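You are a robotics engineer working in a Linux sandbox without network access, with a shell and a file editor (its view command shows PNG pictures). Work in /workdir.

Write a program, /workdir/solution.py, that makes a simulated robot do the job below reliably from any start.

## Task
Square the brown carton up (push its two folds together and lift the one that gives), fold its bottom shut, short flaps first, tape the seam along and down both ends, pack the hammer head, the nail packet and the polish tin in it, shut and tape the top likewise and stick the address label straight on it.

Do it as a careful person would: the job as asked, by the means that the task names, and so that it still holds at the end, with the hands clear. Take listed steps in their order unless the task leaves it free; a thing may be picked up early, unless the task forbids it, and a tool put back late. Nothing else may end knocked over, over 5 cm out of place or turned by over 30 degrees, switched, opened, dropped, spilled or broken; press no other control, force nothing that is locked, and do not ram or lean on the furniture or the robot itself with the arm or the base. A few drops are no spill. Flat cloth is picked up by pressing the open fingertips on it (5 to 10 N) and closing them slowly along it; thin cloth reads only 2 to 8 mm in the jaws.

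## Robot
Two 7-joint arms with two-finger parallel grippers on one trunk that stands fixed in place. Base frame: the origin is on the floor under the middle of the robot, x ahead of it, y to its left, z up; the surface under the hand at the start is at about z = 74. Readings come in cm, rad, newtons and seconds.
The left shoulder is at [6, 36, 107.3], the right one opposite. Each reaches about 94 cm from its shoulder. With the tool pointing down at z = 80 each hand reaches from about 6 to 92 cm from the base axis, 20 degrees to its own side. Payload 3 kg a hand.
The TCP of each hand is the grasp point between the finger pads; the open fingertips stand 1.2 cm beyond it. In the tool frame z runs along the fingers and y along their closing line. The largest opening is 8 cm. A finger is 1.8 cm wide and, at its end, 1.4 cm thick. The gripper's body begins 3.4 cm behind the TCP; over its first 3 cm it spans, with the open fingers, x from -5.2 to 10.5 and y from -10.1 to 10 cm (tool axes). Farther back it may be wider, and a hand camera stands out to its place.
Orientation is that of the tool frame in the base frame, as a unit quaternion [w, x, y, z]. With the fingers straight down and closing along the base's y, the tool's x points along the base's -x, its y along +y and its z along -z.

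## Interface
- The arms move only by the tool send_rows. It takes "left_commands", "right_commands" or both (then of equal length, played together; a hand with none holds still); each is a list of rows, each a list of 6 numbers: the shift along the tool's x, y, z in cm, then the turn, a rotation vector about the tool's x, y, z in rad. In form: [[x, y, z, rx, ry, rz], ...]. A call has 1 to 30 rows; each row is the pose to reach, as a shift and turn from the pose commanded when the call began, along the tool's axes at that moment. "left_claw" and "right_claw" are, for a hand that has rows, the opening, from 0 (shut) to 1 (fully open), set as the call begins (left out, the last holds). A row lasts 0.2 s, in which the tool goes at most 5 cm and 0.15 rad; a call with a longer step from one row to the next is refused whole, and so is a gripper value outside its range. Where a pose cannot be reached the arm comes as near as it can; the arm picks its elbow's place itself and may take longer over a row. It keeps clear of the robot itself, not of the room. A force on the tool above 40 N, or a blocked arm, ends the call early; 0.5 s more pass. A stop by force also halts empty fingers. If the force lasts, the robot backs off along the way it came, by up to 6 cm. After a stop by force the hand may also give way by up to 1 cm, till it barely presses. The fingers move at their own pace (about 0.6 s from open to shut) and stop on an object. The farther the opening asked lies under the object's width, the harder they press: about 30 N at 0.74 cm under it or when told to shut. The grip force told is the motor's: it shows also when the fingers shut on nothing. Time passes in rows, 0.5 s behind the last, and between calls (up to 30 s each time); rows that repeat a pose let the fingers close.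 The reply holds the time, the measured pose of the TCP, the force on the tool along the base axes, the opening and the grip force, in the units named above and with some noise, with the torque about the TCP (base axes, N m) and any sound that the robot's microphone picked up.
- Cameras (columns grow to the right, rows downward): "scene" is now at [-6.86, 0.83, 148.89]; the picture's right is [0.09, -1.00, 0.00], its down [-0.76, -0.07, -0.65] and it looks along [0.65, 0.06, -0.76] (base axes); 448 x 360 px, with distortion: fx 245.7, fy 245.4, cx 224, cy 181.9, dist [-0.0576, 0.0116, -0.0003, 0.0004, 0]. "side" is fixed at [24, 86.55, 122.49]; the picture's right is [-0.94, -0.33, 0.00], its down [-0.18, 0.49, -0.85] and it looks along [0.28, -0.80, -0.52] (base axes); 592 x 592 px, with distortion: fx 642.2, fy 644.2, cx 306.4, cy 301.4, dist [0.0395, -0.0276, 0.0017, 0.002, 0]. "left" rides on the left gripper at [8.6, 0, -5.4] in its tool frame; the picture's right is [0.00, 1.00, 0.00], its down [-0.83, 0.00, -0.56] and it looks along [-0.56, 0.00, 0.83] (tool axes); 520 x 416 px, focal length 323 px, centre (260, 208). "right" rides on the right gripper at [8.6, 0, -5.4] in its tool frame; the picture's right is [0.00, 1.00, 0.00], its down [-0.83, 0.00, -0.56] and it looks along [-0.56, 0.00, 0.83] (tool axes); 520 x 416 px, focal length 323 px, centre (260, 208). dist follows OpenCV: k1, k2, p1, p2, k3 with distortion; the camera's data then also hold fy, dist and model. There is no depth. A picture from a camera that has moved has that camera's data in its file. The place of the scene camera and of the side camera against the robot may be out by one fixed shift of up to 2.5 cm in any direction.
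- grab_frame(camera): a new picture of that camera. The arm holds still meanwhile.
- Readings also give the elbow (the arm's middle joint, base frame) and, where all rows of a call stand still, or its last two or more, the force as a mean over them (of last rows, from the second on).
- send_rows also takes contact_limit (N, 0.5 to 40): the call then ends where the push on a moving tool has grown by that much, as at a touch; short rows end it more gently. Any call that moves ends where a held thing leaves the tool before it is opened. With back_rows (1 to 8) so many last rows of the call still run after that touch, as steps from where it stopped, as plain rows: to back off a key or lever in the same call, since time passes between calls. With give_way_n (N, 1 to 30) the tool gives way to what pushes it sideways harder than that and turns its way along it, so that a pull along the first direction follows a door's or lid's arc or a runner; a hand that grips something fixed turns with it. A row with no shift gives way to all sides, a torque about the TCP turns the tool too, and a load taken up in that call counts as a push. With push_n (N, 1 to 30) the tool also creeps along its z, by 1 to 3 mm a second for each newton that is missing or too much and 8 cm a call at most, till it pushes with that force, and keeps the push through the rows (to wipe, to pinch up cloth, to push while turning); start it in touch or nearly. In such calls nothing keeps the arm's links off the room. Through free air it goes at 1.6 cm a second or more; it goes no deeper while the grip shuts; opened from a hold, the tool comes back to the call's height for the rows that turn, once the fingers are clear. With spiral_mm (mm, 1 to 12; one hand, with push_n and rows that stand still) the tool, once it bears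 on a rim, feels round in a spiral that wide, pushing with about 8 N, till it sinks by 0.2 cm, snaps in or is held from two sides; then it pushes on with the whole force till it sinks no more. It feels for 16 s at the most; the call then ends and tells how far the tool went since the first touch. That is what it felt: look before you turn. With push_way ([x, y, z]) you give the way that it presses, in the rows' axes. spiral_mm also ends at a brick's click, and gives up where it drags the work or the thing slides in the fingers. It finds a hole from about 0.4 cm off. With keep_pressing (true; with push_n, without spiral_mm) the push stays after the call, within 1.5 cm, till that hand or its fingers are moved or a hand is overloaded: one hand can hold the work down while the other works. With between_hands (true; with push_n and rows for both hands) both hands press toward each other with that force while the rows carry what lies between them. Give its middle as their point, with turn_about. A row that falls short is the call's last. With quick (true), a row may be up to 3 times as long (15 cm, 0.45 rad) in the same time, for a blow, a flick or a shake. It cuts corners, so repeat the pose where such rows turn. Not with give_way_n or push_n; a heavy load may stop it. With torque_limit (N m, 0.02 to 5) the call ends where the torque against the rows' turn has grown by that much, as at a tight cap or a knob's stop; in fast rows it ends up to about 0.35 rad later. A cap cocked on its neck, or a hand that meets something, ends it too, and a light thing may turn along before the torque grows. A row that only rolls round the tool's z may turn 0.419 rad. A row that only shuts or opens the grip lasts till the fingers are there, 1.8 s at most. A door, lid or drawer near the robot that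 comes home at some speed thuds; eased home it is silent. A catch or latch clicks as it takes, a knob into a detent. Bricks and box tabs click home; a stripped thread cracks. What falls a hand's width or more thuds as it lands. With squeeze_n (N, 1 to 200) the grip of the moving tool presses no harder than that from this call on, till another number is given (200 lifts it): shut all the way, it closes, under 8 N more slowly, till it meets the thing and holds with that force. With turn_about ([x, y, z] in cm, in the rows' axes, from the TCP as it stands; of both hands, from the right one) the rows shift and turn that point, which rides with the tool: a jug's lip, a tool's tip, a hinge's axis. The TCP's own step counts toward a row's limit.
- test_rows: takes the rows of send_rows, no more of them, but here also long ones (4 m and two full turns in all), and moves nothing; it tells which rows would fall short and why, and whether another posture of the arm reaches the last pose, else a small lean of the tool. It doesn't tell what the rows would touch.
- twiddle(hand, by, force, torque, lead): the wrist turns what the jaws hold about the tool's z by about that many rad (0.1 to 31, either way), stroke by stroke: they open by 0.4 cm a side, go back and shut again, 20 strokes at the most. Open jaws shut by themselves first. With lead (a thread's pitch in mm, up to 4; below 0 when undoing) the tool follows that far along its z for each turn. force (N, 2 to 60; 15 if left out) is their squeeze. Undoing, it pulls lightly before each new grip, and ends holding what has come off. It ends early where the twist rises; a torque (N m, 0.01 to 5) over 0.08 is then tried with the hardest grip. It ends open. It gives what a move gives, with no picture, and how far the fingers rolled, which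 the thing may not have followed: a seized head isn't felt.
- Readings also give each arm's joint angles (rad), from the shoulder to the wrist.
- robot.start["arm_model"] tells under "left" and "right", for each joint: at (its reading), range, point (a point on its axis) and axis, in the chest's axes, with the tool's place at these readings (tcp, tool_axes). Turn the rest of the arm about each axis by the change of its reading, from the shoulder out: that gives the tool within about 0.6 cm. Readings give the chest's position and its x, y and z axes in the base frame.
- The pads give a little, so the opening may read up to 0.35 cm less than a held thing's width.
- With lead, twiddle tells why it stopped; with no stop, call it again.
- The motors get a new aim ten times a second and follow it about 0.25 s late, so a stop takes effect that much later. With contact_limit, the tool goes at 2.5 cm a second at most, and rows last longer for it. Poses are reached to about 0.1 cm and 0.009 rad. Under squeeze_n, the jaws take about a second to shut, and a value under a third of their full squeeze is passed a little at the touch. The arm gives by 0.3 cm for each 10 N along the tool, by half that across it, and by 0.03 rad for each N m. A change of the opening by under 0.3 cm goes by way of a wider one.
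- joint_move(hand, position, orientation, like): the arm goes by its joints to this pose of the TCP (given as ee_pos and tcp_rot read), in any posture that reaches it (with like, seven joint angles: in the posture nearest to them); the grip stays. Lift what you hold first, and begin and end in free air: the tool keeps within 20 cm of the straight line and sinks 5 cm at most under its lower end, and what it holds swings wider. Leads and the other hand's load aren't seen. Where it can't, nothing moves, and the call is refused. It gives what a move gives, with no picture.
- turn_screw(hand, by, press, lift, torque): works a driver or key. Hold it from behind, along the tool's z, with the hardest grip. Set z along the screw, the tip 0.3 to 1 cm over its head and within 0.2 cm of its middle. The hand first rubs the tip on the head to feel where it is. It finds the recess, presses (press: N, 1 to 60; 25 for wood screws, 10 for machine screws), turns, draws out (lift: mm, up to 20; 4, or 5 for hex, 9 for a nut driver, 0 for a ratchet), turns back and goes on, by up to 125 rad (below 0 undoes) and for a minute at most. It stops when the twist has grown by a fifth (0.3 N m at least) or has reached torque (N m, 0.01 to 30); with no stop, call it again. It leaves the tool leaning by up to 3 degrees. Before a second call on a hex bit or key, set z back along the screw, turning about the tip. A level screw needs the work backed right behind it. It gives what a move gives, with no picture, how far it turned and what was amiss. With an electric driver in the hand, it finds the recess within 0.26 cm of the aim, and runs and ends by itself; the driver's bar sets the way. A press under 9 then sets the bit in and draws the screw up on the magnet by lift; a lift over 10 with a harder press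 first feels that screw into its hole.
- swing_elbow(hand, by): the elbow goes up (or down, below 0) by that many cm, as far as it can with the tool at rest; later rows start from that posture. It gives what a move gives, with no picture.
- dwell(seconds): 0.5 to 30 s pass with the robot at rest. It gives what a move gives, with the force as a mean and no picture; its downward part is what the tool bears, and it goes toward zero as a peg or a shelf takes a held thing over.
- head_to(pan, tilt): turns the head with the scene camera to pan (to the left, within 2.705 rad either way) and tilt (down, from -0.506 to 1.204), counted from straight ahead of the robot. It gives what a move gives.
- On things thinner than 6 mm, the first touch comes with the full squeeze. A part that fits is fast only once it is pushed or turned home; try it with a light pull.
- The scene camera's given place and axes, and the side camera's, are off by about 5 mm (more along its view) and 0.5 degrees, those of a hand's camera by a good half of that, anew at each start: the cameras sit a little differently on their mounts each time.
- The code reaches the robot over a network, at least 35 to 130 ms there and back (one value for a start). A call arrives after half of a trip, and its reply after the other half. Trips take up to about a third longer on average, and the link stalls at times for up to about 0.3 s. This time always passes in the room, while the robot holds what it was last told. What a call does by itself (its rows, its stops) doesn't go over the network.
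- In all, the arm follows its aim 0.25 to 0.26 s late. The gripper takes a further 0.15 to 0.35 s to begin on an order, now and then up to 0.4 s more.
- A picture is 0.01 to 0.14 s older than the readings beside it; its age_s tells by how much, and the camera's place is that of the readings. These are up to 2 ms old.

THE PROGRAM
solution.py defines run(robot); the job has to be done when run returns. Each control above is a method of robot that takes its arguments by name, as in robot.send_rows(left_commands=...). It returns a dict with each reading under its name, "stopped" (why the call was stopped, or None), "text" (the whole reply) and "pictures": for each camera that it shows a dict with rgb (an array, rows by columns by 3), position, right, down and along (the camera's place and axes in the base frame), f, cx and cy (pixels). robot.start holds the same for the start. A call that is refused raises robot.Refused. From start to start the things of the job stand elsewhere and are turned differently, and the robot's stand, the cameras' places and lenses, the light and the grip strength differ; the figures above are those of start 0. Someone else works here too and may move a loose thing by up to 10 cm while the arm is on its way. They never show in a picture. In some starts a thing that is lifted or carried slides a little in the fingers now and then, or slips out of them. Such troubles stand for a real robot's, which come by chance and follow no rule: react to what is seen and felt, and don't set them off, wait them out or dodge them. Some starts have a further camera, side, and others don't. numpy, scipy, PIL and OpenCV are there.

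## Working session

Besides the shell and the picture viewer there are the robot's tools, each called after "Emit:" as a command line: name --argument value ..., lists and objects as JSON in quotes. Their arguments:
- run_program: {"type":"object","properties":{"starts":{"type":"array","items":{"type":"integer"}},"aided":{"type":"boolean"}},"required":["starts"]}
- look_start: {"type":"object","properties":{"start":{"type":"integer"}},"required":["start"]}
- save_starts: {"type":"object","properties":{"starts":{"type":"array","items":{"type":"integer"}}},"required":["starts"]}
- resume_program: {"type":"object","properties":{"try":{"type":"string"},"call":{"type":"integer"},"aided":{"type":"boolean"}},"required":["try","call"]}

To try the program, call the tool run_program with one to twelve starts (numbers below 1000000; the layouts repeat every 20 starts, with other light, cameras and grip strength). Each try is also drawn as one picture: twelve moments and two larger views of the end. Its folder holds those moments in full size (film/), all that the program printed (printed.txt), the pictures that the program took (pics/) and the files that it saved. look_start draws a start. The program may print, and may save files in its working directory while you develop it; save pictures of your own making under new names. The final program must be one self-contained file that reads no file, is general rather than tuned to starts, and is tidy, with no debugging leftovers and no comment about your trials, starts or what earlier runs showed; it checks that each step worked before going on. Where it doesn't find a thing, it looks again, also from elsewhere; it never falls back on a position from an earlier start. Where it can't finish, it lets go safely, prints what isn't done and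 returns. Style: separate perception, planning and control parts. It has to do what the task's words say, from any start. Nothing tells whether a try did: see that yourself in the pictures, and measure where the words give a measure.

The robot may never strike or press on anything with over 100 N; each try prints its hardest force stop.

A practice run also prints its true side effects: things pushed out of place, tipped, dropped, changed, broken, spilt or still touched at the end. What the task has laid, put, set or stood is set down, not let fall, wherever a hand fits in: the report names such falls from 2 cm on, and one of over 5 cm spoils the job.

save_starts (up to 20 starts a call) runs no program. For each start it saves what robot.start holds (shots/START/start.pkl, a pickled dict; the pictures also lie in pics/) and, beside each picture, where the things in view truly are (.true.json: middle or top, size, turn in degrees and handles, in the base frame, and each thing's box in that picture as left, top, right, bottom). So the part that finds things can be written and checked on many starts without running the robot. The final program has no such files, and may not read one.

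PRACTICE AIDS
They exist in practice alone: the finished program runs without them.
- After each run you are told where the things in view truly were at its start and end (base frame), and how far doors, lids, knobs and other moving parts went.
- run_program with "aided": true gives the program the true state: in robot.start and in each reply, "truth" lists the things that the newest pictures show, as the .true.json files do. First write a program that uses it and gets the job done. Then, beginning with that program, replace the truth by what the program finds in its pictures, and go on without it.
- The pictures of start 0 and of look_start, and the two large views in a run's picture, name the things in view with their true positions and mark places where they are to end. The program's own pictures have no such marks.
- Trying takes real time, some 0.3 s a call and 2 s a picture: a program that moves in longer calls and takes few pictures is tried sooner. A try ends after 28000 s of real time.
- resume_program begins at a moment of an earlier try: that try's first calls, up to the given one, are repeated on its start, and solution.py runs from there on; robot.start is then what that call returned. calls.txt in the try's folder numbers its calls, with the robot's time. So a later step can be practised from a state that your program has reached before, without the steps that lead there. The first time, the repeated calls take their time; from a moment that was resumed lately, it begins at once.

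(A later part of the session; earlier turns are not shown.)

Emit:
run_program --starts '[366,367,368,369,370,372,373,374,375,376,377,378]'

```text
start 366: the program ran to its end; ended at 1063 s after 391 calls; force stops 1, the hardest at 40 N; side effects: none; picture: runs/105_start366/film.png
truly, at the start (base frame, cm): hammer head middle [42.8, 55.1, 75.5], turned 115.0 degrees; brown carton inside top [33.4, 20.0, 81.3], turned -63.0 degrees; nail packet middle [44.6, 40.7, 75.4], turned -75.0 degrees; polish tin middle [34.3, -32.4, 75.6], turned 46.0 degrees; address label middle [53.7, 49.3, 81.5], turned -79.0 degrees; label feeder middle [57.4, 50.0, 77.7], turned -79.0 degrees; brown carton back bottom flap middle [36.1, 5.6, 75.1], turned to 0.0 degrees (shut 90.0, open 0.0); brown carton left top flap middle [42.4, 28.0, 74.8], turned to 0.0 degrees (shut 90.0, open 0.0); brown carton back wall middle [43.3, 9.3, 75.1], turned to 178.0 degrees (shut 90.0, open 0.0); brown carton front top flap middle [44.1, 25.5, 74.2], turned to 0.0 degrees (shut 90.0, open 0.0); brown carton back top flap middle [50.5, 13.1, 75.1], turned to 0.0 degrees (shut 90.0, open 0.0); red tape gun middle [47.4, -11.6, 76.9], turned 10.0 degrees; brown carton left wall middle [35.5, 24.5, 74.8], turned to 2.0 degrees (shut 90.0, open 0.0); brown carton front bottom flap middle [29.7, 18.1, 74.2], turned to 0.0 degrees (shut 90.0, open 0.0); brown carton left bottom flap middle [28.6, 20.9, 74.8], turned to 0.0 degrees (shut 90.0, open 0.0); leaflet middle [79.1, 27.0, 87.3], turned -93.0 degrees
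truly, at the end (base frame, cm): brown carton middle [51.6, 9.0, 78.7], turned -164.0 degrees; hammer head middle [51.5, 19.0, 76.2], turned -163.0 degrees; brown carton inside top [49.6, 15.9, 74.8], turned -164.0 degrees; nail packet middle [52.8, 15.1, 76.1], turned -163.0 degrees; address label middle [48.2, 19.5, 83.5], turned -72.0 degrees; brown carton back top flap middle [47.9, 19.2, 83.3], turned to 90.3 degrees (shut 90.0, open 0.0); brown carton front top flap middle [50.6, 12.4, 83.3], turned to 90.2 degrees (shut 90.0, open 0.0); brown carton left top flap middle [55.6, 17.5, 82.9], turned to 90.0 degrees (shut 90.0, open 0.0); brown carton right top flap middle [42.9, 14.1, 82.9], turned to 90.0 degrees (shut 90.0, open 0.0); brown carton back wall middle [46.9, 22.6, 78.7], turned to 92.7 degrees (shut 90.0, open 0.0); red tape gun middle [47.4, -11.7, 76.9], turned 10.0 degrees; brown carton left wall middle [59.0, 18.7, 78.7], turned to 87.3 degrees (shut 90.0, open 0.0); brown carton right wall middle [39.5, 12.9, 78.7], turned to 87.3 degrees (shut 90.0, open 0.0); brown carton back bottom flap middle [47.9, 19.2, 74.2], turned to 90.0 degrees (shut 90.0, open 0.0); brown carton front bottom flap middle [50.6, 12.4, 74.2], turned to 90.0 degrees (shut 90.0, open 0.0); brown carton left bottom flap middle [55.6, 17.5, 74.5], turned to 89.7 degrees (shut 90.0, open 0.0)
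truly, parts that move: brown carton back bottom flap turns from 90 (shut) to 0 (open) degrees: 0 at the start, -0.1 to 90.5 on the way, 90 at the end; brown carton left top flap turns from 90 (shut) to 0 (open) degrees: 0 at the start, 0 to 136 on the way, 90 at the end; brown carton back wall turns from 90 (shut) to 0 (open) degrees: 178 at the start, 45 to 178 on the way, 92.7 at the end; brown carton front top flap turns from 90 (shut) to 0 (open) degrees: 0 at the start, -155.1 to 90.6 on the way, 90.2 at the end; brown carton back top flap turns from 90 (shut) to 0 (open) degrees: 0 at the start, -158.8 to 90.3 on the way, 90.3 at the end; brown carton left wall turns from 90 (shut) to 0 (open) degrees: 2 at the start, 2 to 135 on the way, 87.3 at the end; brown carton front bottom flap turns from 90 (shut) to 0 (open) degrees: 0 at the start, 0 to 90.5 on the way, 90 at the end; brown carton left bottom flap turns from 90 (shut) to 0 (open) degrees: 0 at the start, 0 to 158.9 on the way, 89.7 at the end
Trying to square the carton up: the fingers do not meet the nail packet.
Trying to turn the seam into reach: a move was stopped (stopped in row 4 (left hand): the arm was blocked (forearm on something outside); the commanded pose is now the measured one).

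start 367: the program ran to its end; ended at 584 s after 231 calls; force stops 0; side effects: order carton back bottom is still touched; order gun is still touched; picture: runs/105_start367/film.png
truly, at the start (base frame, cm): brown carton middle [44.4, 1.1, 74.2], turned -115.0 degrees; hammer head middle [45.6, 39.6, 75.5], turned 4.0 degrees; brown carton inside top [40.8, 2.8, 81.3], turned -115.0 degrees; nail packet middle [41.4, 25.5, 75.4], turned -142.0 degrees; polish tin middle [39.0, -41.7, 75.6], turned 47.0 degrees; address label middle [57.1, 26.5, 81.5], turned -110.0 degrees; label feeder middle [60.6, 25.2, 77.7], turned -110.0 degrees; brown carton back top flap middle [45.8, -15.0, 75.1], turned to 0.0 degrees (shut 90.0, open 0.0); red tape gun middle [52.4, -26.6, 76.9], turned 10.0 degrees; brown carton back wall middle [38.5, -11.6, 75.1], turned to 178.0 degrees (shut 90.0, open 0.0); brown carton front top flap middle [51.8, -2.3, 74.2], turned to 0.0 degrees (shut 90.0, open 0.0); brown carton left top flap middle [52.7, 0.6, 74.8], turned to 0.0 degrees (shut 90.0, open 0.0); brown carton left bottom flap middle [38.7, 7.1, 74.8], turned to 0.0 degrees (shut 90.0, open 0.0); brown carton left wall middle [45.7, 3.8, 74.8], turned to 2.0 degrees (shut 90.0, open 0.0); brown carton front bottom flap middle [37.0, 4.6, 74.2], turned to 0.0 degrees (shut 90.0, open 0.0); brown carton back bottom flap middle [31.1, -8.1, 75.1], turned to 0.0 degrees (shut 90.0, open 0.0)
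truly, at the end (base frame, cm): brown carton middle [50.4, -2.9, 85.6], turned 0.0 degrees; hammer head middle [45.6, 39.6, 75.5], turned 4.0 degrees; brown carton inside top [50.4, 4.3, 89.6], turned 0.0 degrees; nail packet middle [41.7, 31.2, 75.4], turned -142.0 degrees; polish tin middle [39.0, -41.7, 75.6], turned 47.0 degrees; address label middle [57.1, 26.5, 81.5], turned -110.0 degrees; brown carton back bottom flap middle [50.9, 7.9, 90.2], turned to 90.5 degrees (shut 90.0, open 0.0); brown carton back wall middle [50.9, 11.5, 85.6], turned to 92.4 degrees (shut 90.0, open 0.0); red tape gun middle [53.0, -4.7, 116.0], turned -15.0 degrees; brown carton right bottom flap middle [57.3, 4.5, 89.4], turned to 96.4 degrees (shut 90.0, open 0.0); brown carton left bottom flap middle [44.0, 4.2, 89.5], turned to 95.2 degrees (shut 90.0, open 0.0); brown carton front bottom flap middle [50.4, 0.7, 90.2], turned to 90.4 degrees (shut 90.0, open 0.0); brown carton left wall middle [40.5, 4.3, 85.6], turned to 87.6 degrees (shut 90.0, open 0.0); brown carton back top flap middle [50.9, 11.4, 77.5], turned to 0.9 degrees (shut 90.0, open 0.0); brown carton left top flap middle [40.5, 4.3, 77.9], turned to 0.0 degrees (shut 90.0, open 0.0); brown carton front top flap middle [50.4, -2.8, 77.5], turned to 0.5 degrees (shut 90.0, open 0.0)
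truly, parts that move: brown carton back top flap turns from 90 (shut) to 0 (open) degrees: 0 at the start, -0.2 to 1.4 on the way, 0.9 at the end; brown carton back wall turns from 90 (shut) to 0 (open) degrees: 178 at the start, 45 to 178 on the way, 92.4 at the end; brown carton front top flap turns from 90 (shut) to 0 (open) degrees: 0 at the start, -0.1 to 1.3 on the way, 0.5 at the end; brown carton left top flap turns from 90 (shut) to 0 (open) degrees: 0 at the start, 0 to 0 on the way, 0 at the end; brown carton left bottom flap turns from 90 (shut) to 0 (open) degrees: 0 at the start, 0 to 157.2 on the way, 95.2 at the end; brown carton left wall turns from 90 (shut) to 0 (open) degrees: 2 at the start, 2 to 135 on the way, 87.6 at the end; brown carton front bottom flap turns from 90 (shut) to 0 (open) degrees: 0 at the start, 0 to 90.5 on the way, 90.4 at the end; brown carton back bottom flap turns from 90 (shut) to 0 (open) degrees: 0 at the start, -0.3 to 90.5 on the way, 90.5 at the end
Trying to shut and tape the bottom: a move was stopped (stopped in row 15 (right hand): the held thing left the tool; the commanded pose is now the measured one).
Trying to shut and tape the bottom: an arm fell short.
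Trying to shut and tape the bottom: an arm fell short.
Trying to shut and tape the bottom: an arm fell short.
Trying to shut and tape the bottom: an arm fell short.
Trying to shut and tape the bottom: an arm fell short.
Not done: shut and tape the bottom; turn the carton upright; spread the long top flaps; pack the hammer head; pack the nail packet; pack the polish tin; fold the short top flaps; shut and tape the top; stick the label on.

start 368: the program ran to its end; ended at 988 s after 362 calls; force stops 0; side effects: none; picture: runs/105_start368/film.png
truly, at the start (base frame, cm): hammer head middle [52.2, 46.8, 75.5], turned -155.0 degrees; brown carton inside top [65.3, 13.6, 81.3], turned -178.0 degrees; nail packet middle [47.7, 34.7, 75.4], turned 12.0 degrees; polish tin middle [62.5, -35.2, 75.6], turned -135.0 degrees; address label middle [64.7, 42.7, 81.5], turned -59.0 degrees; brown carton back top flap middle [51.8, 0.9, 75.1], turned to 0.0 degrees (shut 90.0, open 0.0); brown carton right top flap middle [48.8, 1.2, 74.4], turned to -0.0 degrees (shut 90.0, open 0.0); red tape gun middle [62.4, -16.6, 76.9], turned 10.0 degrees; brown carton back wall middle [51.5, 9.1, 75.1], turned to 178.0 degrees (shut 90.0, open 0.0); brown carton right wall middle [48.4, 8.9, 74.4], turned to 2.0 degrees (shut 90.0, open 0.0); brown carton front top flap middle [65.8, 1.5, 74.2], turned to 0.0 degrees (shut 90.0, open 0.0); brown carton back bottom flap middle [51.2, 17.2, 75.1], turned to 0.0 degrees (shut 90.0, open 0.0); brown carton right bottom flap middle [48.2, 16.7, 74.4], turned to -0.0 degrees (shut 90.0, open 0.0); brown carton left top flap middle [68.8, 2.0, 74.8], turned to 0.0 degrees (shut 90.0, open 0.0); brown carton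 left wall middle [68.5, 9.7, 74.8], turned to 2.0 degrees (shut 90.0, open 0.0); label feeder middle [67.9, 44.7, 77.7], turned -59.0 degrees
truly, at the end (base frame, cm): brown carton middle [56.1, 6.8, 78.7], turned -168.0 degrees; hammer head middle [56.8, 16.6, 76.2], turned -168.0 degrees; brown carton inside top [54.6, 13.8, 74.8], turned -168.0 degrees; nail packet middle [57.3, 12.7, 76.1], turned 12.0 degrees; polish tin middle [50.4, 12.3, 76.3], turned 57.0 degrees; address label middle [53.3, 17.4, 83.5], turned -77.0 degrees; brown carton back top flap middle [53.2, 17.2, 83.3], turned to 90.3 degrees (shut 90.0, open 0.0); brown carton front top flap middle [55.4, 10.2, 83.3], turned to 90.2 degrees (shut 90.0, open 0.0); brown carton left top flap middle [60.8, 15.0, 82.9], turned to 90.0 degrees (shut 90.0, open 0.0); brown carton right top flap middle [47.8, 12.4, 82.9], turned to 90.0 degrees (shut 90.0, open 0.0); brown carton back wall middle [52.4, 20.6, 78.7], turned to 92.7 degrees (shut 90.0, open 0.0); red tape gun middle [62.5, -16.2, 76.9], turned 10.0 degrees; brown carton left wall middle [64.2, 15.9, 78.7], turned to 87.3 degrees (shut 90.0, open 0.0); brown carton right wall middle [44.3, 11.5, 78.7], turned to 87.3 degrees (shut 90.0, open 0.0); brown carton back bottom flap middle [53.2, 17.2, 74.2], turned to 90.0 degrees (shut 90.0, open 0.0); brown carton left bottom flap middle [60.8, 15.0, 74.5], turned to 89.6 degrees (shut 90.0, open 0.0)
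truly, parts that move: brown carton back top flap turns from 90 (shut) to 0 (open) degrees: 0 at the start, -158.1 to 90.3 on the way, 90.3 at the end; brown carton right top flap turns from 90 (shut) to 0 (open) degrees: -0 at the start, -0 to 133.7 on the way, 90 at the end; brown carton back wall turns from 90 (shut) to 0 (open) degrees: 178 at the start, 45 to 178 on the way, 92.7 at the end; brown carton right wall turns from 90 (shut) to 0 (open) degrees: 2 at the start, 2 to 135 on the way, 87.3 at the end; brown carton front top flap turns from 90 (shut) to 0 (open) degrees: 0 at the start, -153.4 to 90.6 on the way, 90.2 at the end; brown carton back bottom flap turns from 90 (shut) to 0 (open) degrees: 0 at the start, -0.2 to 90.5 on the way, 90 at the end; brown carton right bottom flap turns from 90 (shut) to 0 (open) degrees: -0 at the start, -0 to 156.7 on the way, 89.7 at the end; brown carton left top flap turns from 90 (shut) to 0 (open) degrees: 0 at the start, 0 to 136.1 on the way, 90 at the end

start 369: the program ran to its end; ended at 960 s after 342 calls; force stops 0; side effects: none; picture: runs/105_start369/film.png
truly, at the start (base frame, cm): brown carton middle [51.0, 19.0, 74.2], turned -90.0 degrees; hammer head middle [37.1, 41.7, 75.5], turned -105.0 degrees; brown carton inside top [47.0, 19.0, 81.3], turned -90.0 degrees; nail packet middle [50.7, 42.7, 75.4], turned 149.0 degrees; polish tin middle [36.3, -18.7, 75.6], turned 102.0 degrees; address label middle [61.3, 43.0, 81.5], turned -90.0 degrees; brown carton back wall middle [51.0, 5.0, 75.1], turned to 178.0 degrees (shut 90.0, open 0.0); brown carton back top flap middle [59.1, 5.0, 75.1], turned to 0.0 degrees (shut 90.0, open 0.0); brown carton back bottom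 flap middle [42.9, 5.0, 75.1], turned to 0.0 degrees (shut 90.0, open 0.0); brown carton right bottom flap middle [43.3, 2.0, 74.4], turned to -0.0 degrees (shut 90.0, open 0.0); red tape gun middle [57.4, -16.6, 76.9], turned 10.0 degrees; brown carton front top flap middle [59.1, 19.0, 74.2], turned to 0.0 degrees (shut 90.0, open 0.0); brown carton left wall middle [51.0, 22.0, 74.8], turned to 2.0 degrees (shut 90.0, open 0.0); brown carton front bottom flap middle [42.9, 19.0, 74.2], turned to 0.0 degrees (shut 90.0, open 0.0); brown carton left top flap middle [58.7, 22.0, 74.8], turned to 0.0 degrees (shut 90.0, open 0.0); brown carton left bottom flap middle [43.2, 22.0, 74.8], turned to 0.0 degrees (shut 90.0, open 0.0)
truly, at the end (base frame, cm): brown carton middle [54.7, 8.4, 78.7], turned -162.0 degrees; hammer head middle [54.4, 18.4, 76.2], turned -162.0 degrees; brown carton inside top [52.4, 15.2, 74.8], turned -162.0 degrees; nail packet middle [55.8, 14.6, 76.1], turned -161.0 degrees; polish tin middle [48.7, 13.4, 76.3], turned -66.0 degrees; address label middle [50.8, 18.4, 83.5], turned -70.0 degrees; brown carton back top flap middle [50.7, 18.4, 83.3], turned to 90.3 degrees (shut 90.0, open 0.0); brown carton front top flap middle [53.6, 11.8, 83.3], turned to 90.2 degrees (shut 90.0, open 0.0); brown carton right top flap middle [45.8, 13.2, 82.9], turned to 90.0 degrees (shut 90.0, open 0.0); brown carton back wall middle [49.6, 21.8, 78.7], turned to 92.7 degrees (shut 90.0, open 0.0); brown carton left top flap middle [58.5, 17.0, 82.9], turned to 90.0 degrees (shut 90.0, open 0.0); red tape gun middle [57.4, -16.4, 76.9], turned 11.0 degrees; brown carton right wall middle [42.5, 11.9, 78.7], turned to 87.3 degrees (shut 90.0, open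 0.0); brown carton left wall middle [61.8, 18.3, 78.7], turned to 87.3 degrees (shut 90.0, open 0.0); brown carton back bottom flap middle [50.7, 18.4, 74.2], turned to 90.0 degrees (shut 90.0, open 0.0); brown carton front bottom flap middle [53.6, 11.8, 74.2], turned to 90.0 degrees (shut 90.0, open 0.0)
truly, parts that move: brown carton back wall turns from 90 (shut) to 0 (open) degrees: 178 at the start, 45 to 178 on the way, 92.7 at the end; brown carton back top flap turns from 90 (shut) to 0 (open) degrees: 0 at the start, -159.9 to 90.3 on the way, 90.3 at the end; brown carton back bottom flap turns from 90 (shut) to 0 (open) degrees: 0 at the start, 0 to 90.5 on the way, 90 at the end; brown carton right bottom flap turns from 90 (shut) to 0 (open) degrees: -0 at the start, -0 to 159 on the way, 89.7 at the end; brown carton front top flap turns from 90 (shut) to 0 (open) degrees: 0 at the start, -156.8 to 90.6 on the way, 90.2 at the end; brown carton left wall turns from 90 (shut) to 0 (open) degrees: 2 at the start, 2 to 135 on the way, 87.3 at the end; brown carton front bottom flap turns from 90 (shut) to 0 (open) degrees: 0 at the start, 0 to 90.5 on the way, 90 at the end; brown carton left top flap turns from 90 (shut) to 0 (open) degrees: 0 at the start, 0 to 136.1 on the way, 90 at the end

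start 370: the program ran to its end; ended at 990 s after 355 calls; force stops 0; side effects: none; picture: runs/105_start370/film.png
truly, at the start (base frame, cm): brown carton middle [61.7, 11.2, 74.2], turned -67.0 degrees; hammer head middle [55.9, 28.3, 75.5], turned -169.0 degrees; brown carton inside top [58.0, 9.7, 81.3], turned -67.0 degrees; nail packet middle [64.5, 40.1, 75.4], turned 154.0 degrees; polish tin middle [60.2, -40.2, 75.6], turned -24.0 degrees; address label middle [80.0, 39.1, 81.5], turned -85.0 degrees; brown carton back bottom flap middle [59.6, -4.8, 75.1], turned to 0.0 degrees (shut 90.0, open 0.0); brown carton right bottom flap middle [61.1, -7.5, 74.4], turned to -0.0 degrees (shut 90.0, open 0.0); brown carton front bottom flap middle [54.2, 8.1, 74.2], turned to 0.0 degrees (shut 90.0, open 0.0); brown carton left bottom flap middle [53.4, 11.0, 74.8], turned to 0.0 degrees (shut 90.0, open 0.0); brown carton back wall middle [67.1, -1.7, 75.1], turned to 178.0 degrees (shut 90.0, open 0.0); brown carton right wall middle [68.3, -4.5, 74.4], turned to 2.0 degrees (shut 90.0, open 0.0); label feeder middle [83.8, 39.4, 77.7], turned -85.0 degrees; brown carton left wall middle [60.5, 14.0, 74.8], turned to 2.0 degrees (shut 90.0, open 0.0); brown carton left top flap middle [67.7, 17.0, 74.8], turned to 0.0 degrees (shut 90.0, open 0.0); brown carton back top flap middle [74.6, 1.4, 75.1], turned to 0.0 degrees (shut 90.0, open 0.0)
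truly, at the end (base frame, cm): brown carton middle [61.2, 4.1, 78.7], turned -174.0 degrees; hammer head middle [63.1, 13.8, 76.2], turned -175.0 degrees; brown carton inside top [60.5, 11.2, 74.8], turned -174.0 degrees; nail packet middle [62.9, 9.8, 76.1], turned -173.0 degrees; polish tin middle [56.1, 10.2, 76.3], turned 160.0 degrees; address label middle [59.4, 14.9, 83.5], turned -83.0 degrees; brown carton back top flap middle [59.5, 14.7, 83.3], turned to 90.3 degrees (shut 90.0, open 0.0); brown carton front top flap middle [60.9, 7.6, 83.3], turned to 90.2 degrees (shut 90.0, open 0.0); brown carton right top flap middle [53.6, 10.6, 82.9], turned to 90.0 degrees (shut 90.0, open 0.0); brown carton left top flap middle [66.8, 11.7, 82.9], turned to 90.0 degrees (shut 90.0, open 0.0); brown carton back wall middle [59.1, 18.3, 78.7], turned to 92.7 degrees (shut 90.0, open 0.0); brown carton left wall middle [70.3, 12.2, 78.7], turned to 87.3 degrees (shut 90.0, open 0.0); brown carton right wall middle [50.0, 10.1, 78.7], turned to 87.3 degrees (shut 90.0, open 0.0); red tape gun middle [72.2, -21.1, 76.9], turned 10.0 degrees; brown carton back bottom flap middle [59.5, 14.7, 74.2], turned to 90.0 degrees (shut 90.0, open 0.0); brown carton front bottom flap middle [60.9, 7.6, 74.2], turned to 90.0 degrees (shut 90.0, open 0.0)
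truly, parts that move: brown carton back bottom flap turns from 90 (shut) to 0 (open) degrees: 0 at the start, -0.2 to 90.5 on the way, 90 at the end; brown carton right bottom flap turns from 90 (shut) to 0 (open) degrees: -0 at the start, -0 to 156.8 on the way, 89.7 at the end; brown carton front bottom flap turns from 90 (shut) to 0 (open) degrees: 0 at the start, 0 to 90.5 on the way, 90 at the end; brown carton left bottom flap turns from 90 (shut) to 0 (open) degrees: 0 at the start, 0 to 155.6 on the way, 89.7 at the end; brown carton back wall turns from 90 (shut) to 0 (open) degrees: 178 at the start, 45 to 178 on the way, 92.7 at the end; brown carton right wall turns from 90 (shut) to 0 (open) degrees: 2 at the start, 2 to 135 on the way, 87.3 at the end; brown carton left wall turns from 90 (shut) to 0 (open) degrees: 2 at the start, 2 to 135 on the way, 87.3 at the end; brown carton left top flap turns from 90 (shut) to 0 (open) degrees: 0 at the start, 0 to 136.1 on the way, 90 at the end

start 372: the program ran to its end; ended at 1038 s after 370 calls; force stops 0; side effects: none; picture: runs/105_start372/film.png
truly, at the start (base frame, cm): brown carton middle [38.1, 10.9, 74.2], turned -68.0 degrees; hammer head middle [29.8, 37.6, 75.5], turned -22.0 degrees; brown carton inside top [34.5, 9.4, 81.3], turned -68.0 degrees; nail packet middle [40.5, 38.9, 75.4], turned -82.0 degrees; polish tin middle [42.2, -39.0, 75.6], turned -160.0 degrees; address label middle [47.5, 32.0, 81.5], turned -87.0 degrees; label feeder middle [51.3, 32.2, 77.7], turned -87.0 degrees; leaflet middle [75.1, -0.9, 87.3], turned -89.0 degrees; brown carton back top flap middle [50.9, 1.0, 75.1], turned to 0.0 degrees (shut 90.0, open 0.0); brown carton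 back wall middle [43.4, -2.1, 75.1], turned to 178.0 degrees (shut 90.0, open 0.0); brown carton right wall middle [44.5, -4.9, 74.4], turned to 2.0 degrees (shut 90.0, open 0.0); red tape gun middle [47.4, -21.6, 76.9], turned 10.0 degrees; brown carton right bottom flap middle [37.3, -7.8, 74.4], turned to -0.0 degrees (shut 90.0, open 0.0); brown carton back bottom flap middle [35.8, -5.1, 75.1], turned to 0.0 degrees (shut 90.0, open 0.0); brown carton front top flap middle [45.7, 13.9, 74.2], turned to 0.0 degrees (shut 90.0, open 0.0); brown carton left top flap middle [44.2, 16.6, 74.8], turned to 0.0 degrees (shut 90.0, open 0.0)
truly, at the end (base frame, cm): brown carton middle [46.2, 2.3, 78.7], turned -168.0 degrees; hammer head middle [46.8, 12.2, 76.2], turned -169.0 degrees; brown carton inside top [44.7, 9.3, 74.8], turned -168.0 degrees; nail packet middle [47.9, 8.4, 76.1], turned 12.0 degrees; polish tin middle [40.5, 8.0, 76.3], turned -30.0 degrees; address label middle [43.3, 13.0, 83.5], turned -77.0 degrees; brown carton back top flap middle [43.3, 12.7, 83.3], turned to 90.3 degrees (shut 90.0, open 0.0); brown carton front top flap middle [45.4, 5.8, 83.3], turned to 90.2 degrees (shut 90.0, open 0.0); brown carton right top flap middle [37.9, 8.0, 82.9], turned to 90.0 degrees (shut 90.0, open 0.0); brown carton left top flap middle [50.9, 10.5, 82.9], turned to 90.0 degrees (shut 90.0, open 0.0); brown carton back wall middle [42.5, 16.2, 78.7], turned to 92.6 degrees (shut 90.0, open 0.0); leaflet middle [75.1, -0.9, 87.3], turned -89.0 degrees; label feeder middle [51.3, 32.2, 77.7], turned -87.0 degrees; brown carton left wall middle [54.3, 11.4, 78.7], turned to 87.4 degrees (shut 90.0, open 0.0); red tape gun middle [47.3, -21.5, 76.9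], turned 11.0 degrees; brown carton right wall middle [34.4, 7.1, 78.7], turned to 87.4 degrees (shut 90.0, open 0.0)
truly, parts that move: brown carton back top flap turns from 90 (shut) to 0 (open) degrees: 0 at the start, -158.5 to 90.3 on the way, 90.3 at the end; brown carton back wall turns from 90 (shut) to 0 (open) degrees: 178 at the start, 45 to 178 on the way, 92.6 at the end; brown carton right wall turns from 90 (shut) to 0 (open) degrees: 2 at the start, 2 to 135 on the way, 87.4 at the end; brown carton right bottom flap turns from 90 (shut) to 0 (open) degrees: -0 at the start, -0 to 161.1 on the way, 89.7 at the end; brown carton back bottom flap turns from 90 (shut) to 0 (open) degrees: 0 at the start, -0.2 to 90.6 on the way, 90 at the end; brown carton front top flap turns from 90 (shut) to 0 (open) degrees: 0 at the start, -154.9 to 90.6 on the way, 90.2 at the end; brown carton left top flap turns from 90 (shut) to 0 (open) degrees: 0 at the start, 0 to 136.1 on the way, 90 at the end; brown carton left wall turns from 90 (shut) to 0 (open) degrees: 2 at the start, 2 to 135 on the way, 87.4 at the end

start 373: the program ran to its end; ended at 1128 s after 423 calls; force stops 0; side effects: none; picture: runs/105_start373/film.png
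truly, at the start (base frame, cm): brown carton middle [43.8, 7.4, 74.2], turned -115.0 degrees; hammer head middle [30.0, 27.4, 75.5], turned 92.0 degrees; brown carton inside top [40.2, 9.0, 81.3], turned -115.0 degrees; nail packet middle [33.5, 43.0, 75.4], turned -155.0 degrees; polish tin middle [26.4, -21.0, 75.6], turned -164.0 degrees; address label middle [46.4, 30.7, 81.5], turned -84.0 degrees; label feeder middle [50.2, 31.2, 77.7], turned -84.0 degrees; brown carton left top flap middle [52.0, 6.8, 74.8], turned to 0.0 degrees (shut 90.0, open 0.0); brown carton front top flap middle [51.1, 3.9, 74.2], turned to 0.0 degrees (shut 90.0, open 0.0); brown carton left wall middle [45.0, 10.1, 74.8], turned to 2.0 degrees (shut 90.0, open 0.0); brown carton back top flap middle [45.3, -8.7, 75.1], turned to 0.0 degrees (shut 90.0, open 0.0); leaflet middle [77.1, -5.7, 87.3], turned -93.0 degrees; brown carton back wall middle [37.9, -5.3, 75.1], turned to 178.0 degrees (shut 90.0, open 0.0); brown carton right top flap middle [43.6, -11.3, 74.4], turned to -0.0 degrees (shut 90.0, open 0.0); brown carton left bottom flap middle [38.0, 13.4, 74.8], turned to 0.0 degrees (shut 90.0, open 0.0); brown carton right wall middle [36.6, -8.1, 74.4], turned to 2.0 degrees (shut 90.0, open 0.0)
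truly, at the end (base frame, cm): brown carton middle [46.5, 2.6, 78.7], turned -165.0 degrees; hammer head middle [46.3, 12.6, 76.2], turned -161.0 degrees; brown carton inside top [44.6, 9.5, 74.8], turned -165.0 degrees; nail packet middle [47.5, 8.6, 76.1], turned 15.0 degrees; polish tin middle [40.7, 7.9, 76.3], turned -155.0 degrees; address label middle [43.2, 12.9, 83.5], turned -74.0 degrees; brown carton back top flap middle [43.1, 12.9, 83.3], turned to 90.3 degrees (shut 90.0, open 0.0); brown carton front top flap middle [45.5, 6.0, 83.3], turned to 90.2 degrees (shut 90.0, open 0.0); brown carton left top flap middle [50.7, 11.0, 82.9], turned to 90.0 degrees (shut 90.0, open 0.0); brown carton back wall middle [42.2, 16.3, 78.7], turned to 92.5 degrees (shut 90.0, open 0.0); brown carton right top flap middle [37.9, 7.9, 82.9], turned to 90.0 degrees (shut 90.0, open 0.0); label feeder middle [50.2, 31.2, 77.7], turned -84.0 degrees; leaflet middle [77.1, -5.7, 87.3], turned -93.0 degrees; brown carton left wall middle [54.1, 12.1, 78.7], turned to 87.5 degrees (shut 90.0, open 0.0); brown carton right wall middle [34.5, 6.8, 78.7], turned to 87.5 degrees (shut 90.0, open 0.0); brown carton back bottom flap middle [43.1, 12.9, 74.2], turned to 90.0 degrees (shut 90.0, open 0.0)
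truly, parts that move: brown carton left top flap turns from 90 (shut) to 0 (open) degrees: 0 at the start, 0 to 133 on the way, 90 at the end; brown carton front top flap turns from 90 (shut) to 0 (open) degrees: 0 at the start, -158.9 to 90.6 on the way, 90.2 at the end; brown carton left wall turns from 90 (shut) to 0 (open) degrees: 2 at the start, 2 to 135 on the way, 87.5 at the end; brown carton back top flap turns from 90 (shut) to 0 (open) degrees: 0 at the start, -155.6 to 90.3 on the way, 90.3 at the end; brown carton back wall turns from 90 (shut) to 0 (open) degrees: 178 at the start, 45 to 178 on the way, 92.5 at the end; brown carton right top flap turns from 90 (shut) to 0 (open) degrees: -0 at the start, -0 to 122.2 on the way, 90 at the end; brown carton left bottom flap turns from 90 (shut) to 0 (open) degrees: 0 at the start, 0 to 159.1 on the way, 89.6 at the end; brown carton right wall turns from 90 (shut) to 0 (open) degrees: 2 at the start, 2 to 135 on the way, 87.5 at the end
Trying to shut and tape the bottom: a move was stopped (stopped in row 19 (right hand): the held thing left the tool; the commanded pose is now the measured one).

start 374: the program ran to its end; ended at 1006 s after 365 calls; force stops 0; side effects: none; picture: runs/105_start374/film.png
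truly, at the start (base frame, cm): brown carton middle [50.6, 18.0, 74.2], turned -71.0 degrees; hammer head middle [34.3, 25.9, 75.5], turned -97.0 degrees; brown carton inside top [46.8, 16.7, 81.3], turned -71.0 degrees; nail packet middle [40.7, 38.7, 75.4], turned -44.0 degrees; polish tin middle [39.0, -38.5, 75.6], turned 136.0 degrees; address label middle [53.4, 41.7, 81.5], turned -107.0 degrees; label feeder middle [57.0, 40.6, 77.7], turned -107.0 degrees; brown carton back bottom flap middle [47.5, 2.1, 75.1], turned to 0.0 degrees (shut 90.0, open 0.0); brown carton right bottom flap middle [48.9, -0.6, 74.4], turned to -0.0 degrees (shut 90.0, open 0.0); brown carton right wall middle [56.2, 2.0, 74.4], turned to 2.0 degrees (shut 90.0, open 0.0); brown carton back wall middle [55.2, 4.8, 75.1], turned to 178.0 degrees (shut 90.0, open 0.0); red tape gun middle [52.4, -21.6, 76.9], turned 10.0 degrees; brown carton left top flap middle [56.9, 23.4, 74.8], turned to 0.0 degrees (shut 90.0, open 0.0); brown carton right top flap middle [63.5, 4.6, 74.4], turned to -0.0 degrees (shut 90.0, open 0.0); brown carton back top flap middle [62.9, 7.5, 75.1], turned to 0.0 degrees (shut 90.0, open 0.0); brown carton left wall middle [49.6, 20.9, 74.8], turned to 2.0 degrees (shut 90.0, open 0.0)
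truly, at the end (base frame, cm): brown carton middle [51.8, 3.0, 78.7], turned -170.0 degrees; hammer head middle [51.7, 12.9, 76.1], turned 11.0 degrees; brown carton inside top [50.5, 10.0, 74.8], turned -170.0 degrees; nail packet middle [53.7, 9.0, 76.1], turned 10.0 degrees; polish tin middle [46.1, 8.3, 76.3], turned 175.0 degrees; address label middle [49.1, 13.5, 83.5], turned -78.0 degrees; brown carton back top flap middle [49.2, 13.5, 83.3], turned to 90.3 degrees (shut 90.0, open 0.0); brown carton front top flap middle [51.2, 6.5, 83.3], turned to 90.2 degrees (shut 90.0, open 0.0); brown carton right top flap middle [43.7, 8.9, 82.9], turned to 90.0 degrees (shut 90.0, open 0.0); brown carton left top flap middle [56.7, 11.1, 82.9], turned to 90.0 degrees (shut 90.0, open 0.0); brown carton back wall middle [48.6, 17.0, 78.7], turned to 92.7 degrees (shut 90.0, open 0.0); brown carton left wall middle [60.2, 11.9, 78.7], turned to 87.3 degrees (shut 90.0, open 0.0); brown carton right wall middle [40.2, 8.1, 78.7], turned to 87.3 degrees (shut 90.0, open 0.0); red tape gun middle [51.9, -21.5, 76.9], turned 10.0 degrees; brown carton back bottom flap middle [49.2, 13.5, 74.2], turned to 90.0 degrees (shut 90.0, open 0.0); label feeder middle [57.0, 40.6, 77.7], turned -107.0 degrees
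truly, parts that move: brown carton back bottom flap turns from 90 (shut) to 0 (open) degrees: 0 at the start, -0.1 to 90.4 on the way, 90 at the end; brown carton right bottom flap turns from 90 (shut) to 0 (open) degrees: -0 at the start, -0 to 152.5 on the way, 89.7 at the end; brown carton right wall turns from 90 (shut) to 0 (open) degrees: 2 at the start, 2 to 135 on the way, 87.3 at the end; brown carton back wall turns from 90 (shut) to 0 (open) degrees: 178 at the start, 45 to 178 on the way, 92.7 at the end; brown carton left top flap turns from 90 (shut) to 0 (open) degrees: 0 at the start, 0 to 136.2 on the way, 90 at the end; brown carton right top flap turns from 90 (shut) to 0 (open) degrees: -0 at the start, -0 to 133.6 on the way, 90 at the end; brown carton back top flap turns from 90 (shut) to 0 (open) degrees: 0 at the start, -157 to 90.3 on the way, 90.3 at the end; brown carton left wall turns from 90 (shut) to 0 (open) degrees: 2 at the start, 2 to 135 on the way, 87.3 at the end

start 375: the program ran to its end; ended at 1051 s after 385 calls; force stops 0; side effects: none; picture: runs/105_start375/film.png
truly, at the start (base frame, cm): brown carton middle [52.2, 3.4, 74.2], turned -144.0 degrees; hammer head middle [34.8, 25.1, 75.5], turned -94.0 degrees; brown carton inside top [49.9, 6.6, 81.3], turned -144.0 degrees; nail packet middle [37.5, 38.0, 75.4], turned -172.0 degrees; polish tin middle [49.3, -43.0, 75.6], turned -146.0 degrees; address label middle [47.7, 37.0, 81.5], turned -107.0 degrees; brown carton back top flap middle [45.6, -11.4, 75.1], turned to 0.0 degrees (shut 90.0, open 0.0); red tape gun middle [47.4, -26.6, 76.9], turned 10.0 degrees; brown carton front top flap middle [56.9, -3.2, 74.2], turned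 to 0.0 degrees (shut 90.0, open 0.0); brown carton left top flap middle [59.2, -1.1, 74.8], turned to 0.0 degrees (shut 90.0, open 0.0); label feeder middle [51.3, 35.9, 77.7], turned -107.0 degrees; brown carton back wall middle [40.8, -4.8, 75.1], turned to 178.0 degrees (shut 90.0, open 0.0); leaflet middle [77.4, 2.4, 87.3], turned -91.0 degrees; brown carton left wall middle [54.6, 5.2, 74.8], turned to 2.0 degrees (shut 90.0, open 0.0); brown carton left bottom flap middle [50.1, 11.4, 74.8], turned to 0.0 degrees (shut 90.0, open 0.0); brown carton back bottom flap middle [36.1, 1.8, 75.1], turned to 0.0 degrees (shut 90.0, open 0.0)
truly, at the end (base frame, cm): brown carton middle [49.9, 1.0, 78.7], turned -169.0 degrees; hammer head middle [49.8, 11.0, 76.1], turned 12.0 degrees; brown carton inside top [48.5, 8.1, 74.8], turned -169.0 degrees; nail packet middle [51.1, 6.9, 76.1], turned -167.0 degrees; polish tin middle [44.0, 6.5, 76.3], turned -107.0 degrees; address label middle [47.1, 11.6, 83.5], turned -79.0 degrees; brown carton back top flap middle [47.3, 11.5, 83.3], turned to 90.3 degrees (shut 90.0, open 0.0); brown carton front top flap middle [49.2, 4.5, 83.3], turned to 90.2 degrees (shut 90.0, open 0.0); brown carton right top flap middle [41.7, 6.9, 82.9], turned to 90.0 degrees (shut 90.0, open 0.0); brown carton left top flap middle [54.8, 9.1, 82.9], turned to 90.0 degrees (shut 90.0, open 0.0); brown carton back wall middle [46.6, 15.0, 78.7], turned to 92.7 degrees (shut 90.0, open 0.0); label feeder middle [51.3, 35.9, 77.7], turned -107.0 degrees; brown carton left wall middle [58.2, 9.9, 78.7], turned to 87.3 degrees (shut 90.0, open 0.0); brown carton right wall middle [38.2, 6.1, 78.7], turned to 87.3 degrees (shut 90.0, open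 0.0); leaflet middle [77.4, 2.4, 87.3], turned -91.0 degrees; brown carton back bottom flap middle [47.3, 11.5, 74.2], turned to 90.0 degrees (shut 90.0, open 0.0)
truly, parts that move: brown carton back top flap turns from 90 (shut) to 0 (open) degrees: 0 at the start, -157.7 to 90.3 on the way, 90.3 at the end; brown carton front top flap turns from 90 (shut) to 0 (open) degrees: 0 at the start, -154.7 to 90.6 on the way, 90.2 at the end; brown carton left top flap turns from 90 (shut) to 0 (open) degrees: 0 at the start, 0 to 136.6 on the way, 90 at the end; brown carton back wall turns from 90 (shut) to 0 (open) degrees: 178 at the start, 45 to 178 on the way, 92.7 at the end; brown carton left wall turns from 90 (shut) to 0 (open) degrees: 2 at the start, 2 to 135 on the way, 87.3 at the end; brown carton left bottom flap turns from 90 (shut) to 0 (open) degrees: 0 at the start, 0 to 158.8 on the way, 89.7 at the end; brown carton back bottom flap turns from 90 (shut) to 0 (open) degrees: 0 at the start, -0.2 to 90.5 on the way, 90 at the end; brown carton front bottom flap turns from 90 (shut) to 0 (open) degrees: 0 at the start, 0 to 90.5 on the way, 90 at the end

start 376: the program ran to its end; ended at 995 s after 377 calls; force stops 0; side effects: none; picture: runs/105_start376/film.png
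truly, at the start (base frame, cm): hammer head middle [36.5, 31.6, 75.5], turned -180.0 degrees; brown carton inside top [51.8, 13.8, 81.3], turned 173.0 degrees; nail packet middle [46.3, 44.0, 75.4], turned -56.0 degrees; polish tin middle [31.4, -27.2, 75.6], turned 16.0 degrees; address label middle [60.0, 34.6, 81.5], turned -100.0 degrees; brown carton left top flap middle [53.4, 1.9, 74.8], turned to 0.0 degrees (shut 90.0, open 0.0); brown carton front top flap middle [50.4, 1.8, 74.2], turned to 0.0 degrees (shut 90.0, open 0.0); brown carton left wall middle [54.4, 9.5, 74.8], turned to 2.0 degrees (shut 90.0, open 0.0); brown carton back top flap middle [36.5, 3.5, 75.1], turned to 0.0 degrees (shut 90.0, open 0.0); label feeder middle [63.8, 33.9, 77.7], turned -100.0 degrees; brown carton back wall middle [37.5, 11.6, 75.1], turned to 178.0 degrees (shut 90.0, open 0.0); brown carton right top flap middle [33.6, 4.3, 74.4], turned to -0.0 degrees (shut 90.0, open 0.0); brown carton back bottom flap middle [38.5, 19.7, 75.1], turned to 0.0 degrees (shut 90.0, open 0.0); brown carton left bottom flap middle [55.3, 17.2, 74.8], turned to 0.0 degrees (shut 90.0, open 0.0); brown carton right wall middle [34.5, 12.0, 74.4], turned to 2.0 degrees (shut 90.0, open 0.0); brown carton front bottom flap middle [52.4, 18.0, 74.2], turned to 0.0 degrees (shut 90.0, open 0.0)
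truly, at the end (base frame, cm): brown carton middle [49.4, 6.3, 78.7], turned -165.0 degrees; hammer head middle [49.8, 16.2, 76.2], turned -165.0 degrees; brown carton inside top [47.5, 13.2, 74.8], turned -165.0 degrees; nail packet middle [50.4, 12.2, 76.1], turned 14.0 degrees; polish tin middle [43.5, 11.6, 76.3], turned 87.0 degrees; address label middle [46.1, 16.7, 83.5], turned -74.0 degrees; brown carton back top flap middle [46.0, 16.6, 83.3], turned to 90.3 degrees (shut 90.0, open 0.0); brown carton front top flap middle [48.5, 9.8, 83.3], turned to 90.2 degrees (shut 90.0, open 0.0); brown carton right top flap middle [40.8, 11.6, 82.9], turned to 90.0 degrees (shut 90.0, open 0.0); brown carton back wall middle [45.1, 20.0, 78.7], turned to 92.7 degrees (shut 90.0, open 0.0); brown carton left top flap middle [53.7, 14.7, 82.9], turned to 90.0 degrees (shut 90.0, open 0.0); brown carton right wall middle [37.4, 10.6, 78.7], turned to 87.3 degrees (shut 90.0, open 0.0); brown carton left wall middle [57.1, 15.8, 78.7], turned to 87.3 degrees (shut 90.0, open 0.0); brown carton back bottom flap middle [46.0, 16.6, 74.2], turned to 90.0 degrees (shut 90.0, open 0.0); brown carton front bottom flap middle [48.5, 9.8, 74.2], turned to 90.0 degrees (shut 90.0, open 0.0); leaflet middle [82.2, 2.2, 87.3], turned -94.0 degrees
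truly, parts that move: brown carton left top flap turns from 90 (shut) to 0 (open) degrees: 0 at the start, 0 to 136.1 on the way, 90 at the end; brown carton front top flap turns from 90 (shut) to 0 (open) degrees: 0 at the start, -155.1 to 90.6 on the way, 90.2 at the end; brown carton left wall turns from 90 (shut) to 0 (open) degrees: 2 at the start, 2 to 135 on the way, 87.3 at the end; brown carton back top flap turns from 90 (shut) to 0 (open) degrees: 0 at the start, -157.9 to 90.3 on the way, 90.3 at the end; brown carton back wall turns from 90 (shut) to 0 (open) degrees: 178 at the start, 45 to 178 on the way, 92.7 at the end; brown carton right top flap turns from 90 (shut) to 0 (open) degrees: -0 at the start, -0.1 to 133.9 on the way, 90 at the end; brown carton back bottom flap turns from 90 (shut) to 0 (open) degrees: 0 at the start, -0.1 to 90.5 on the way, 90 at the end; brown carton left bottom flap turns from 90 (shut) to 0 (open) degrees: 0 at the start, 0 to 159.1 on the way, 89.7 at the end

start 377: the program ran to its end; ended at 997 s after 358 calls; force stops 0; side effects: none; picture: runs/105_start377/film.png
truly, at the start (base frame, cm): brown carton middle [35.5, 8.4, 74.2], turned -78.0 degrees; hammer head middle [38.9, 34.8, 75.5], turned 63.0 degrees; brown carton inside top [31.6, 7.6, 81.3], turned -78.0 degrees; nail packet middle [47.8, 30.4, 75.4], turned 73.0 degrees; polish tin middle [44.8, -38.1, 75.6], turned -171.0 degrees; address label middle [60.2, 37.3, 81.5], turned -96.0 degrees; red tape gun middle [47.4, -21.6, 76.9], turned 10.0 degrees; brown carton back top flap middle [46.3, -3.6, 75.1], turned to 0.0 degrees (shut 90.0, open 0.0); brown carton back wall middle [38.4, -5.3, 75.1], turned to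 178.0 degrees (shut 90.0, open 0.0); leaflet middle [79.7, 7.0, 87.3], turned -85.0 degrees; label feeder middle [64.0, 36.9, 77.7], turned -96.0 degrees; brown carton front top flap middle [43.4, 10.1, 74.2], turned to 0.0 degrees (shut 90.0, open 0.0); brown carton back bottom flap middle [30.4, -6.9, 75.1], turned to 0.0 degrees (shut 90.0, open 0.0); brown carton left top flap middle [42.4, 13.0, 74.8], turned to 0.0 degrees (shut 90.0, open 0.0); brown carton left wall middle [34.8, 11.4, 74.8], turned to 2.0 degrees (shut 90.0, open 0.0); brown carton front bottom flap middle [27.5, 6.7, 74.2], turned to 0.0 degrees (shut 90.0, open 0.0)
truly, at the end (base frame, cm): brown carton middle [50.1, 3.7, 78.7], turned -168.0 degrees; hammer head middle [50.2, 13.8, 76.2], turned 13.0 degrees; brown carton inside top [48.6, 10.8, 74.8], turned -168.0 degrees; nail packet middle [51.3, 9.6, 76.1], turned 12.0 degrees; polish tin middle [44.5, 9.2, 76.3], turned -159.0 degrees; address label middle [47.5, 14.3, 83.5], turned -77.0 degrees; brown carton back top flap middle [47.3, 14.2, 83.3], turned to 90.3 degrees (shut 90.0, open 0.0); brown carton front top flap middle [49.3, 7.2, 83.3], turned to 90.2 degrees (shut 90.0, open 0.0); brown carton left top flap middle [54.8, 11.9, 82.9], turned to 90.0 degrees (shut 90.0, open 0.0); brown carton right top flap middle [41.8, 9.5, 82.9], turned to 90.0 degrees (shut 90.0, open 0.0); brown carton back wall middle [46.6, 17.7, 78.7], turned to 92.3 degrees (shut 90.0, open 0.0); brown carton left wall middle [58.3, 12.8, 78.7], turned to 87.7 degrees (shut 90.0, open 0.0); brown carton right wall middle [38.4, 8.6, 78.7], turned to 87.7 degrees (shut 90.0, open 0.0); red tape gun middle [47.1, -21.5, 76.9], turned 10.0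 degrees; brown carton back bottom flap middle [47.3, 14.2, 74.2], turned to 90.0 degrees (shut 90.0, open 0.0); leaflet middle [79.7, 7.0, 87.3], turned -85.0 degrees
truly, parts that move: brown carton back top flap turns from 90 (shut) to 0 (open) degrees: 0 at the start, -156.9 to 90.3 on the way, 90.3 at the end; brown carton back wall turns from 90 (shut) to 0 (open) degrees: 178 at the start, 45 to 178 on the way, 92.3 at the end; brown carton front top flap turns from 90 (shut) to 0 (open) degrees: 0 at the start, -154.8 to 90.6 on the way, 90.2 at the end; brown carton back bottom flap turns from 90 (shut) to 0 (open) degrees: 0 at the start, -0.1 to 90.5 on the way, 90 at the end; brown carton left top flap turns from 90 (shut) to 0 (open) degrees: 0 at the start, 0 to 136.4 on the way, 90 at the end; brown carton left wall turns from 90 (shut) to 0 (open) degrees: 2 at the start, 2 to 135 on the way, 87.7 at the end; brown carton front bottom flap turns from 90 (shut) to 0 (open) degrees: 0 at the start, 0 to 90.5 on the way, 90 at the end; brown carton right top flap turns from 90 (shut) to 0 (open) degrees: -0 at the start, -0 to 133.7 on the way, 90 at the end

start 378: the program ran to its end; ended at 1046 s after 381 calls; force stops 1, the hardest at 40 N; side effects: none; picture: runs/105_start378/film.png
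truly, at the start (base frame, cm): hammer head middle [53.1, 47.6, 75.5], turned -130.0 degrees; brown carton inside top [42.7, 15.0, 81.3], turned -56.0 degrees; nail packet middle [48.8, 36.8, 75.4], turned -11.0 degrees; polish tin middle [49.3, -33.3, 75.6], turned -55.0 degrees; address label middle [67.7, 43.2, 81.5], turned -60.0 degrees; brown carton back wall middle [53.8, 5.7, 75.1], turned to 178.0 degrees (shut 90.0, open 0.0); brown carton right wall middle [55.5, 3.2, 74.4], turned to 2.0 degrees (shut 90.0, open 0.0); brown carton right top flap middle [61.9, 7.5, 74.4], turned to -0.0 degrees (shut 90.0, open 0.0); brown carton back top flap middle [60.5, 10.2, 75.1], turned to 0.0 degrees (shut 90.0, open 0.0); brown carton right bottom flap middle [49.0, -1.2, 74.4], turned to -0.0 degrees (shut 90.0, open 0.0); brown carton back bottom flap middle [47.0, 1.1, 75.1], turned to 0.0 degrees (shut 90.0, open 0.0); red tape gun middle [57.4, -16.6, 76.9], turned 10.0 degrees; brown carton front top flap middle [52.7, 21.8, 74.2], turned to 0.0 degrees (shut 90.0, open 0.0); label feeder middle [70.9, 45.1, 77.7], turned -60.0 degrees; brown carton front bottom flap middle [39.2, 12.7, 74.2], turned to 0.0 degrees (shut 90.0, open 0.0); brown carton left wall middle [44.2, 19.8, 74.8], turned to 2.0 degrees (shut 90.0, open 0.0)
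truly, at the end (base frame, cm): brown carton middle [56.1, 8.4, 78.7], turned -167.0 degrees; hammer head middle [55.7, 18.2, 76.1], turned 13.0 degrees; brown carton inside top [54.6, 15.4, 74.8], turned -167.0 degrees; nail packet middle [57.1, 14.3, 76.1], turned 15.0 degrees; polish tin middle [50.3, 13.3, 76.3], turned 12.0 degrees; address label middle [53.3, 19.0, 83.5], turned -77.0 degrees; brown carton back top flap middle [53.2, 18.7, 83.3], turned to 90.2 degrees (shut 90.0, open 0.0); brown carton front top flap middle [55.3, 11.8, 83.3], turned to 90.1 degrees (shut 90.0, open 0.0); brown carton right top flap middle [47.8, 14.0, 82.9], turned to 89.9 degrees (shut 90.0, open 0.0); brown carton back wall middle [52.4, 22.2, 78.7], turned to 92.7 degrees (shut 90.0, open 0.0); brown carton left top flap middle [60.7, 16.6, 82.9], turned to 89.9 degrees (shut 90.0, open 0.0); brown carton right wall middle [44.3, 13.1, 78.7], turned to 87.3 degrees (shut 90.0, open 0.0); red tape gun middle [57.5, -16.6, 76.9], turned 11.0 degrees; brown carton left wall middle [64.2, 17.5, 78.7], turned to 87.3 degrees (shut 90.0, open 0.0); brown carton back bottom flap middle [53.2, 18.7, 74.2], turned to 90.0 degrees (shut 90.0, open 0.0); brown carton front bottom flap middle [55.3, 11.8, 74.2], turned to 90.0 degrees (shut 90.0, open 0.0)
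truly, parts that move: brown carton back wall turns from 90 (shut) to 0 (open) degrees: 178 at the start, 45 to 178 on the way, 92.7 at the end; brown carton right wall turns from 90 (shut) to 0 (open) degrees: 2 at the start, 2 to 135 on the way, 87.3 at the end; brown carton right top flap turns from 90 (shut) to 0 (open) degrees: -0 at the start, -0 to 133.7 on the way, 89.9 at the end; brown carton back top flap turns from 90 (shut) to 0 (open) degrees: 0 at the start, -157.2 to 90.3 on the way, 90.2 at the end; brown carton right bottom flap turns from 90 (shut) to 0 (open) degrees: -0 at the start, -0 to 156.2 on the way, 89.7 at the end; brown carton back bottom flap turns from 90 (shut) to 0 (open) degrees: 0 at the start, 0 to 90.5 on the way, 90 at the end; brown carton front top flap turns from 90 (shut) to 0 (open) degrees: 0 at the start, -156.4 to 90.6 on the way, 90.1 at the end; brown carton front bottom flap turns from 90 (shut) to 0 (open) degrees: 0 at the start, 0 to 90.5 on the way, 90 at the end
Trying to shut and tape the top: a move was stopped (stopped in row 8 (right hand): the force on the tool passed its limit at 40 N (the readings are from after the stop); the commanded pose is now the measured one).
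```

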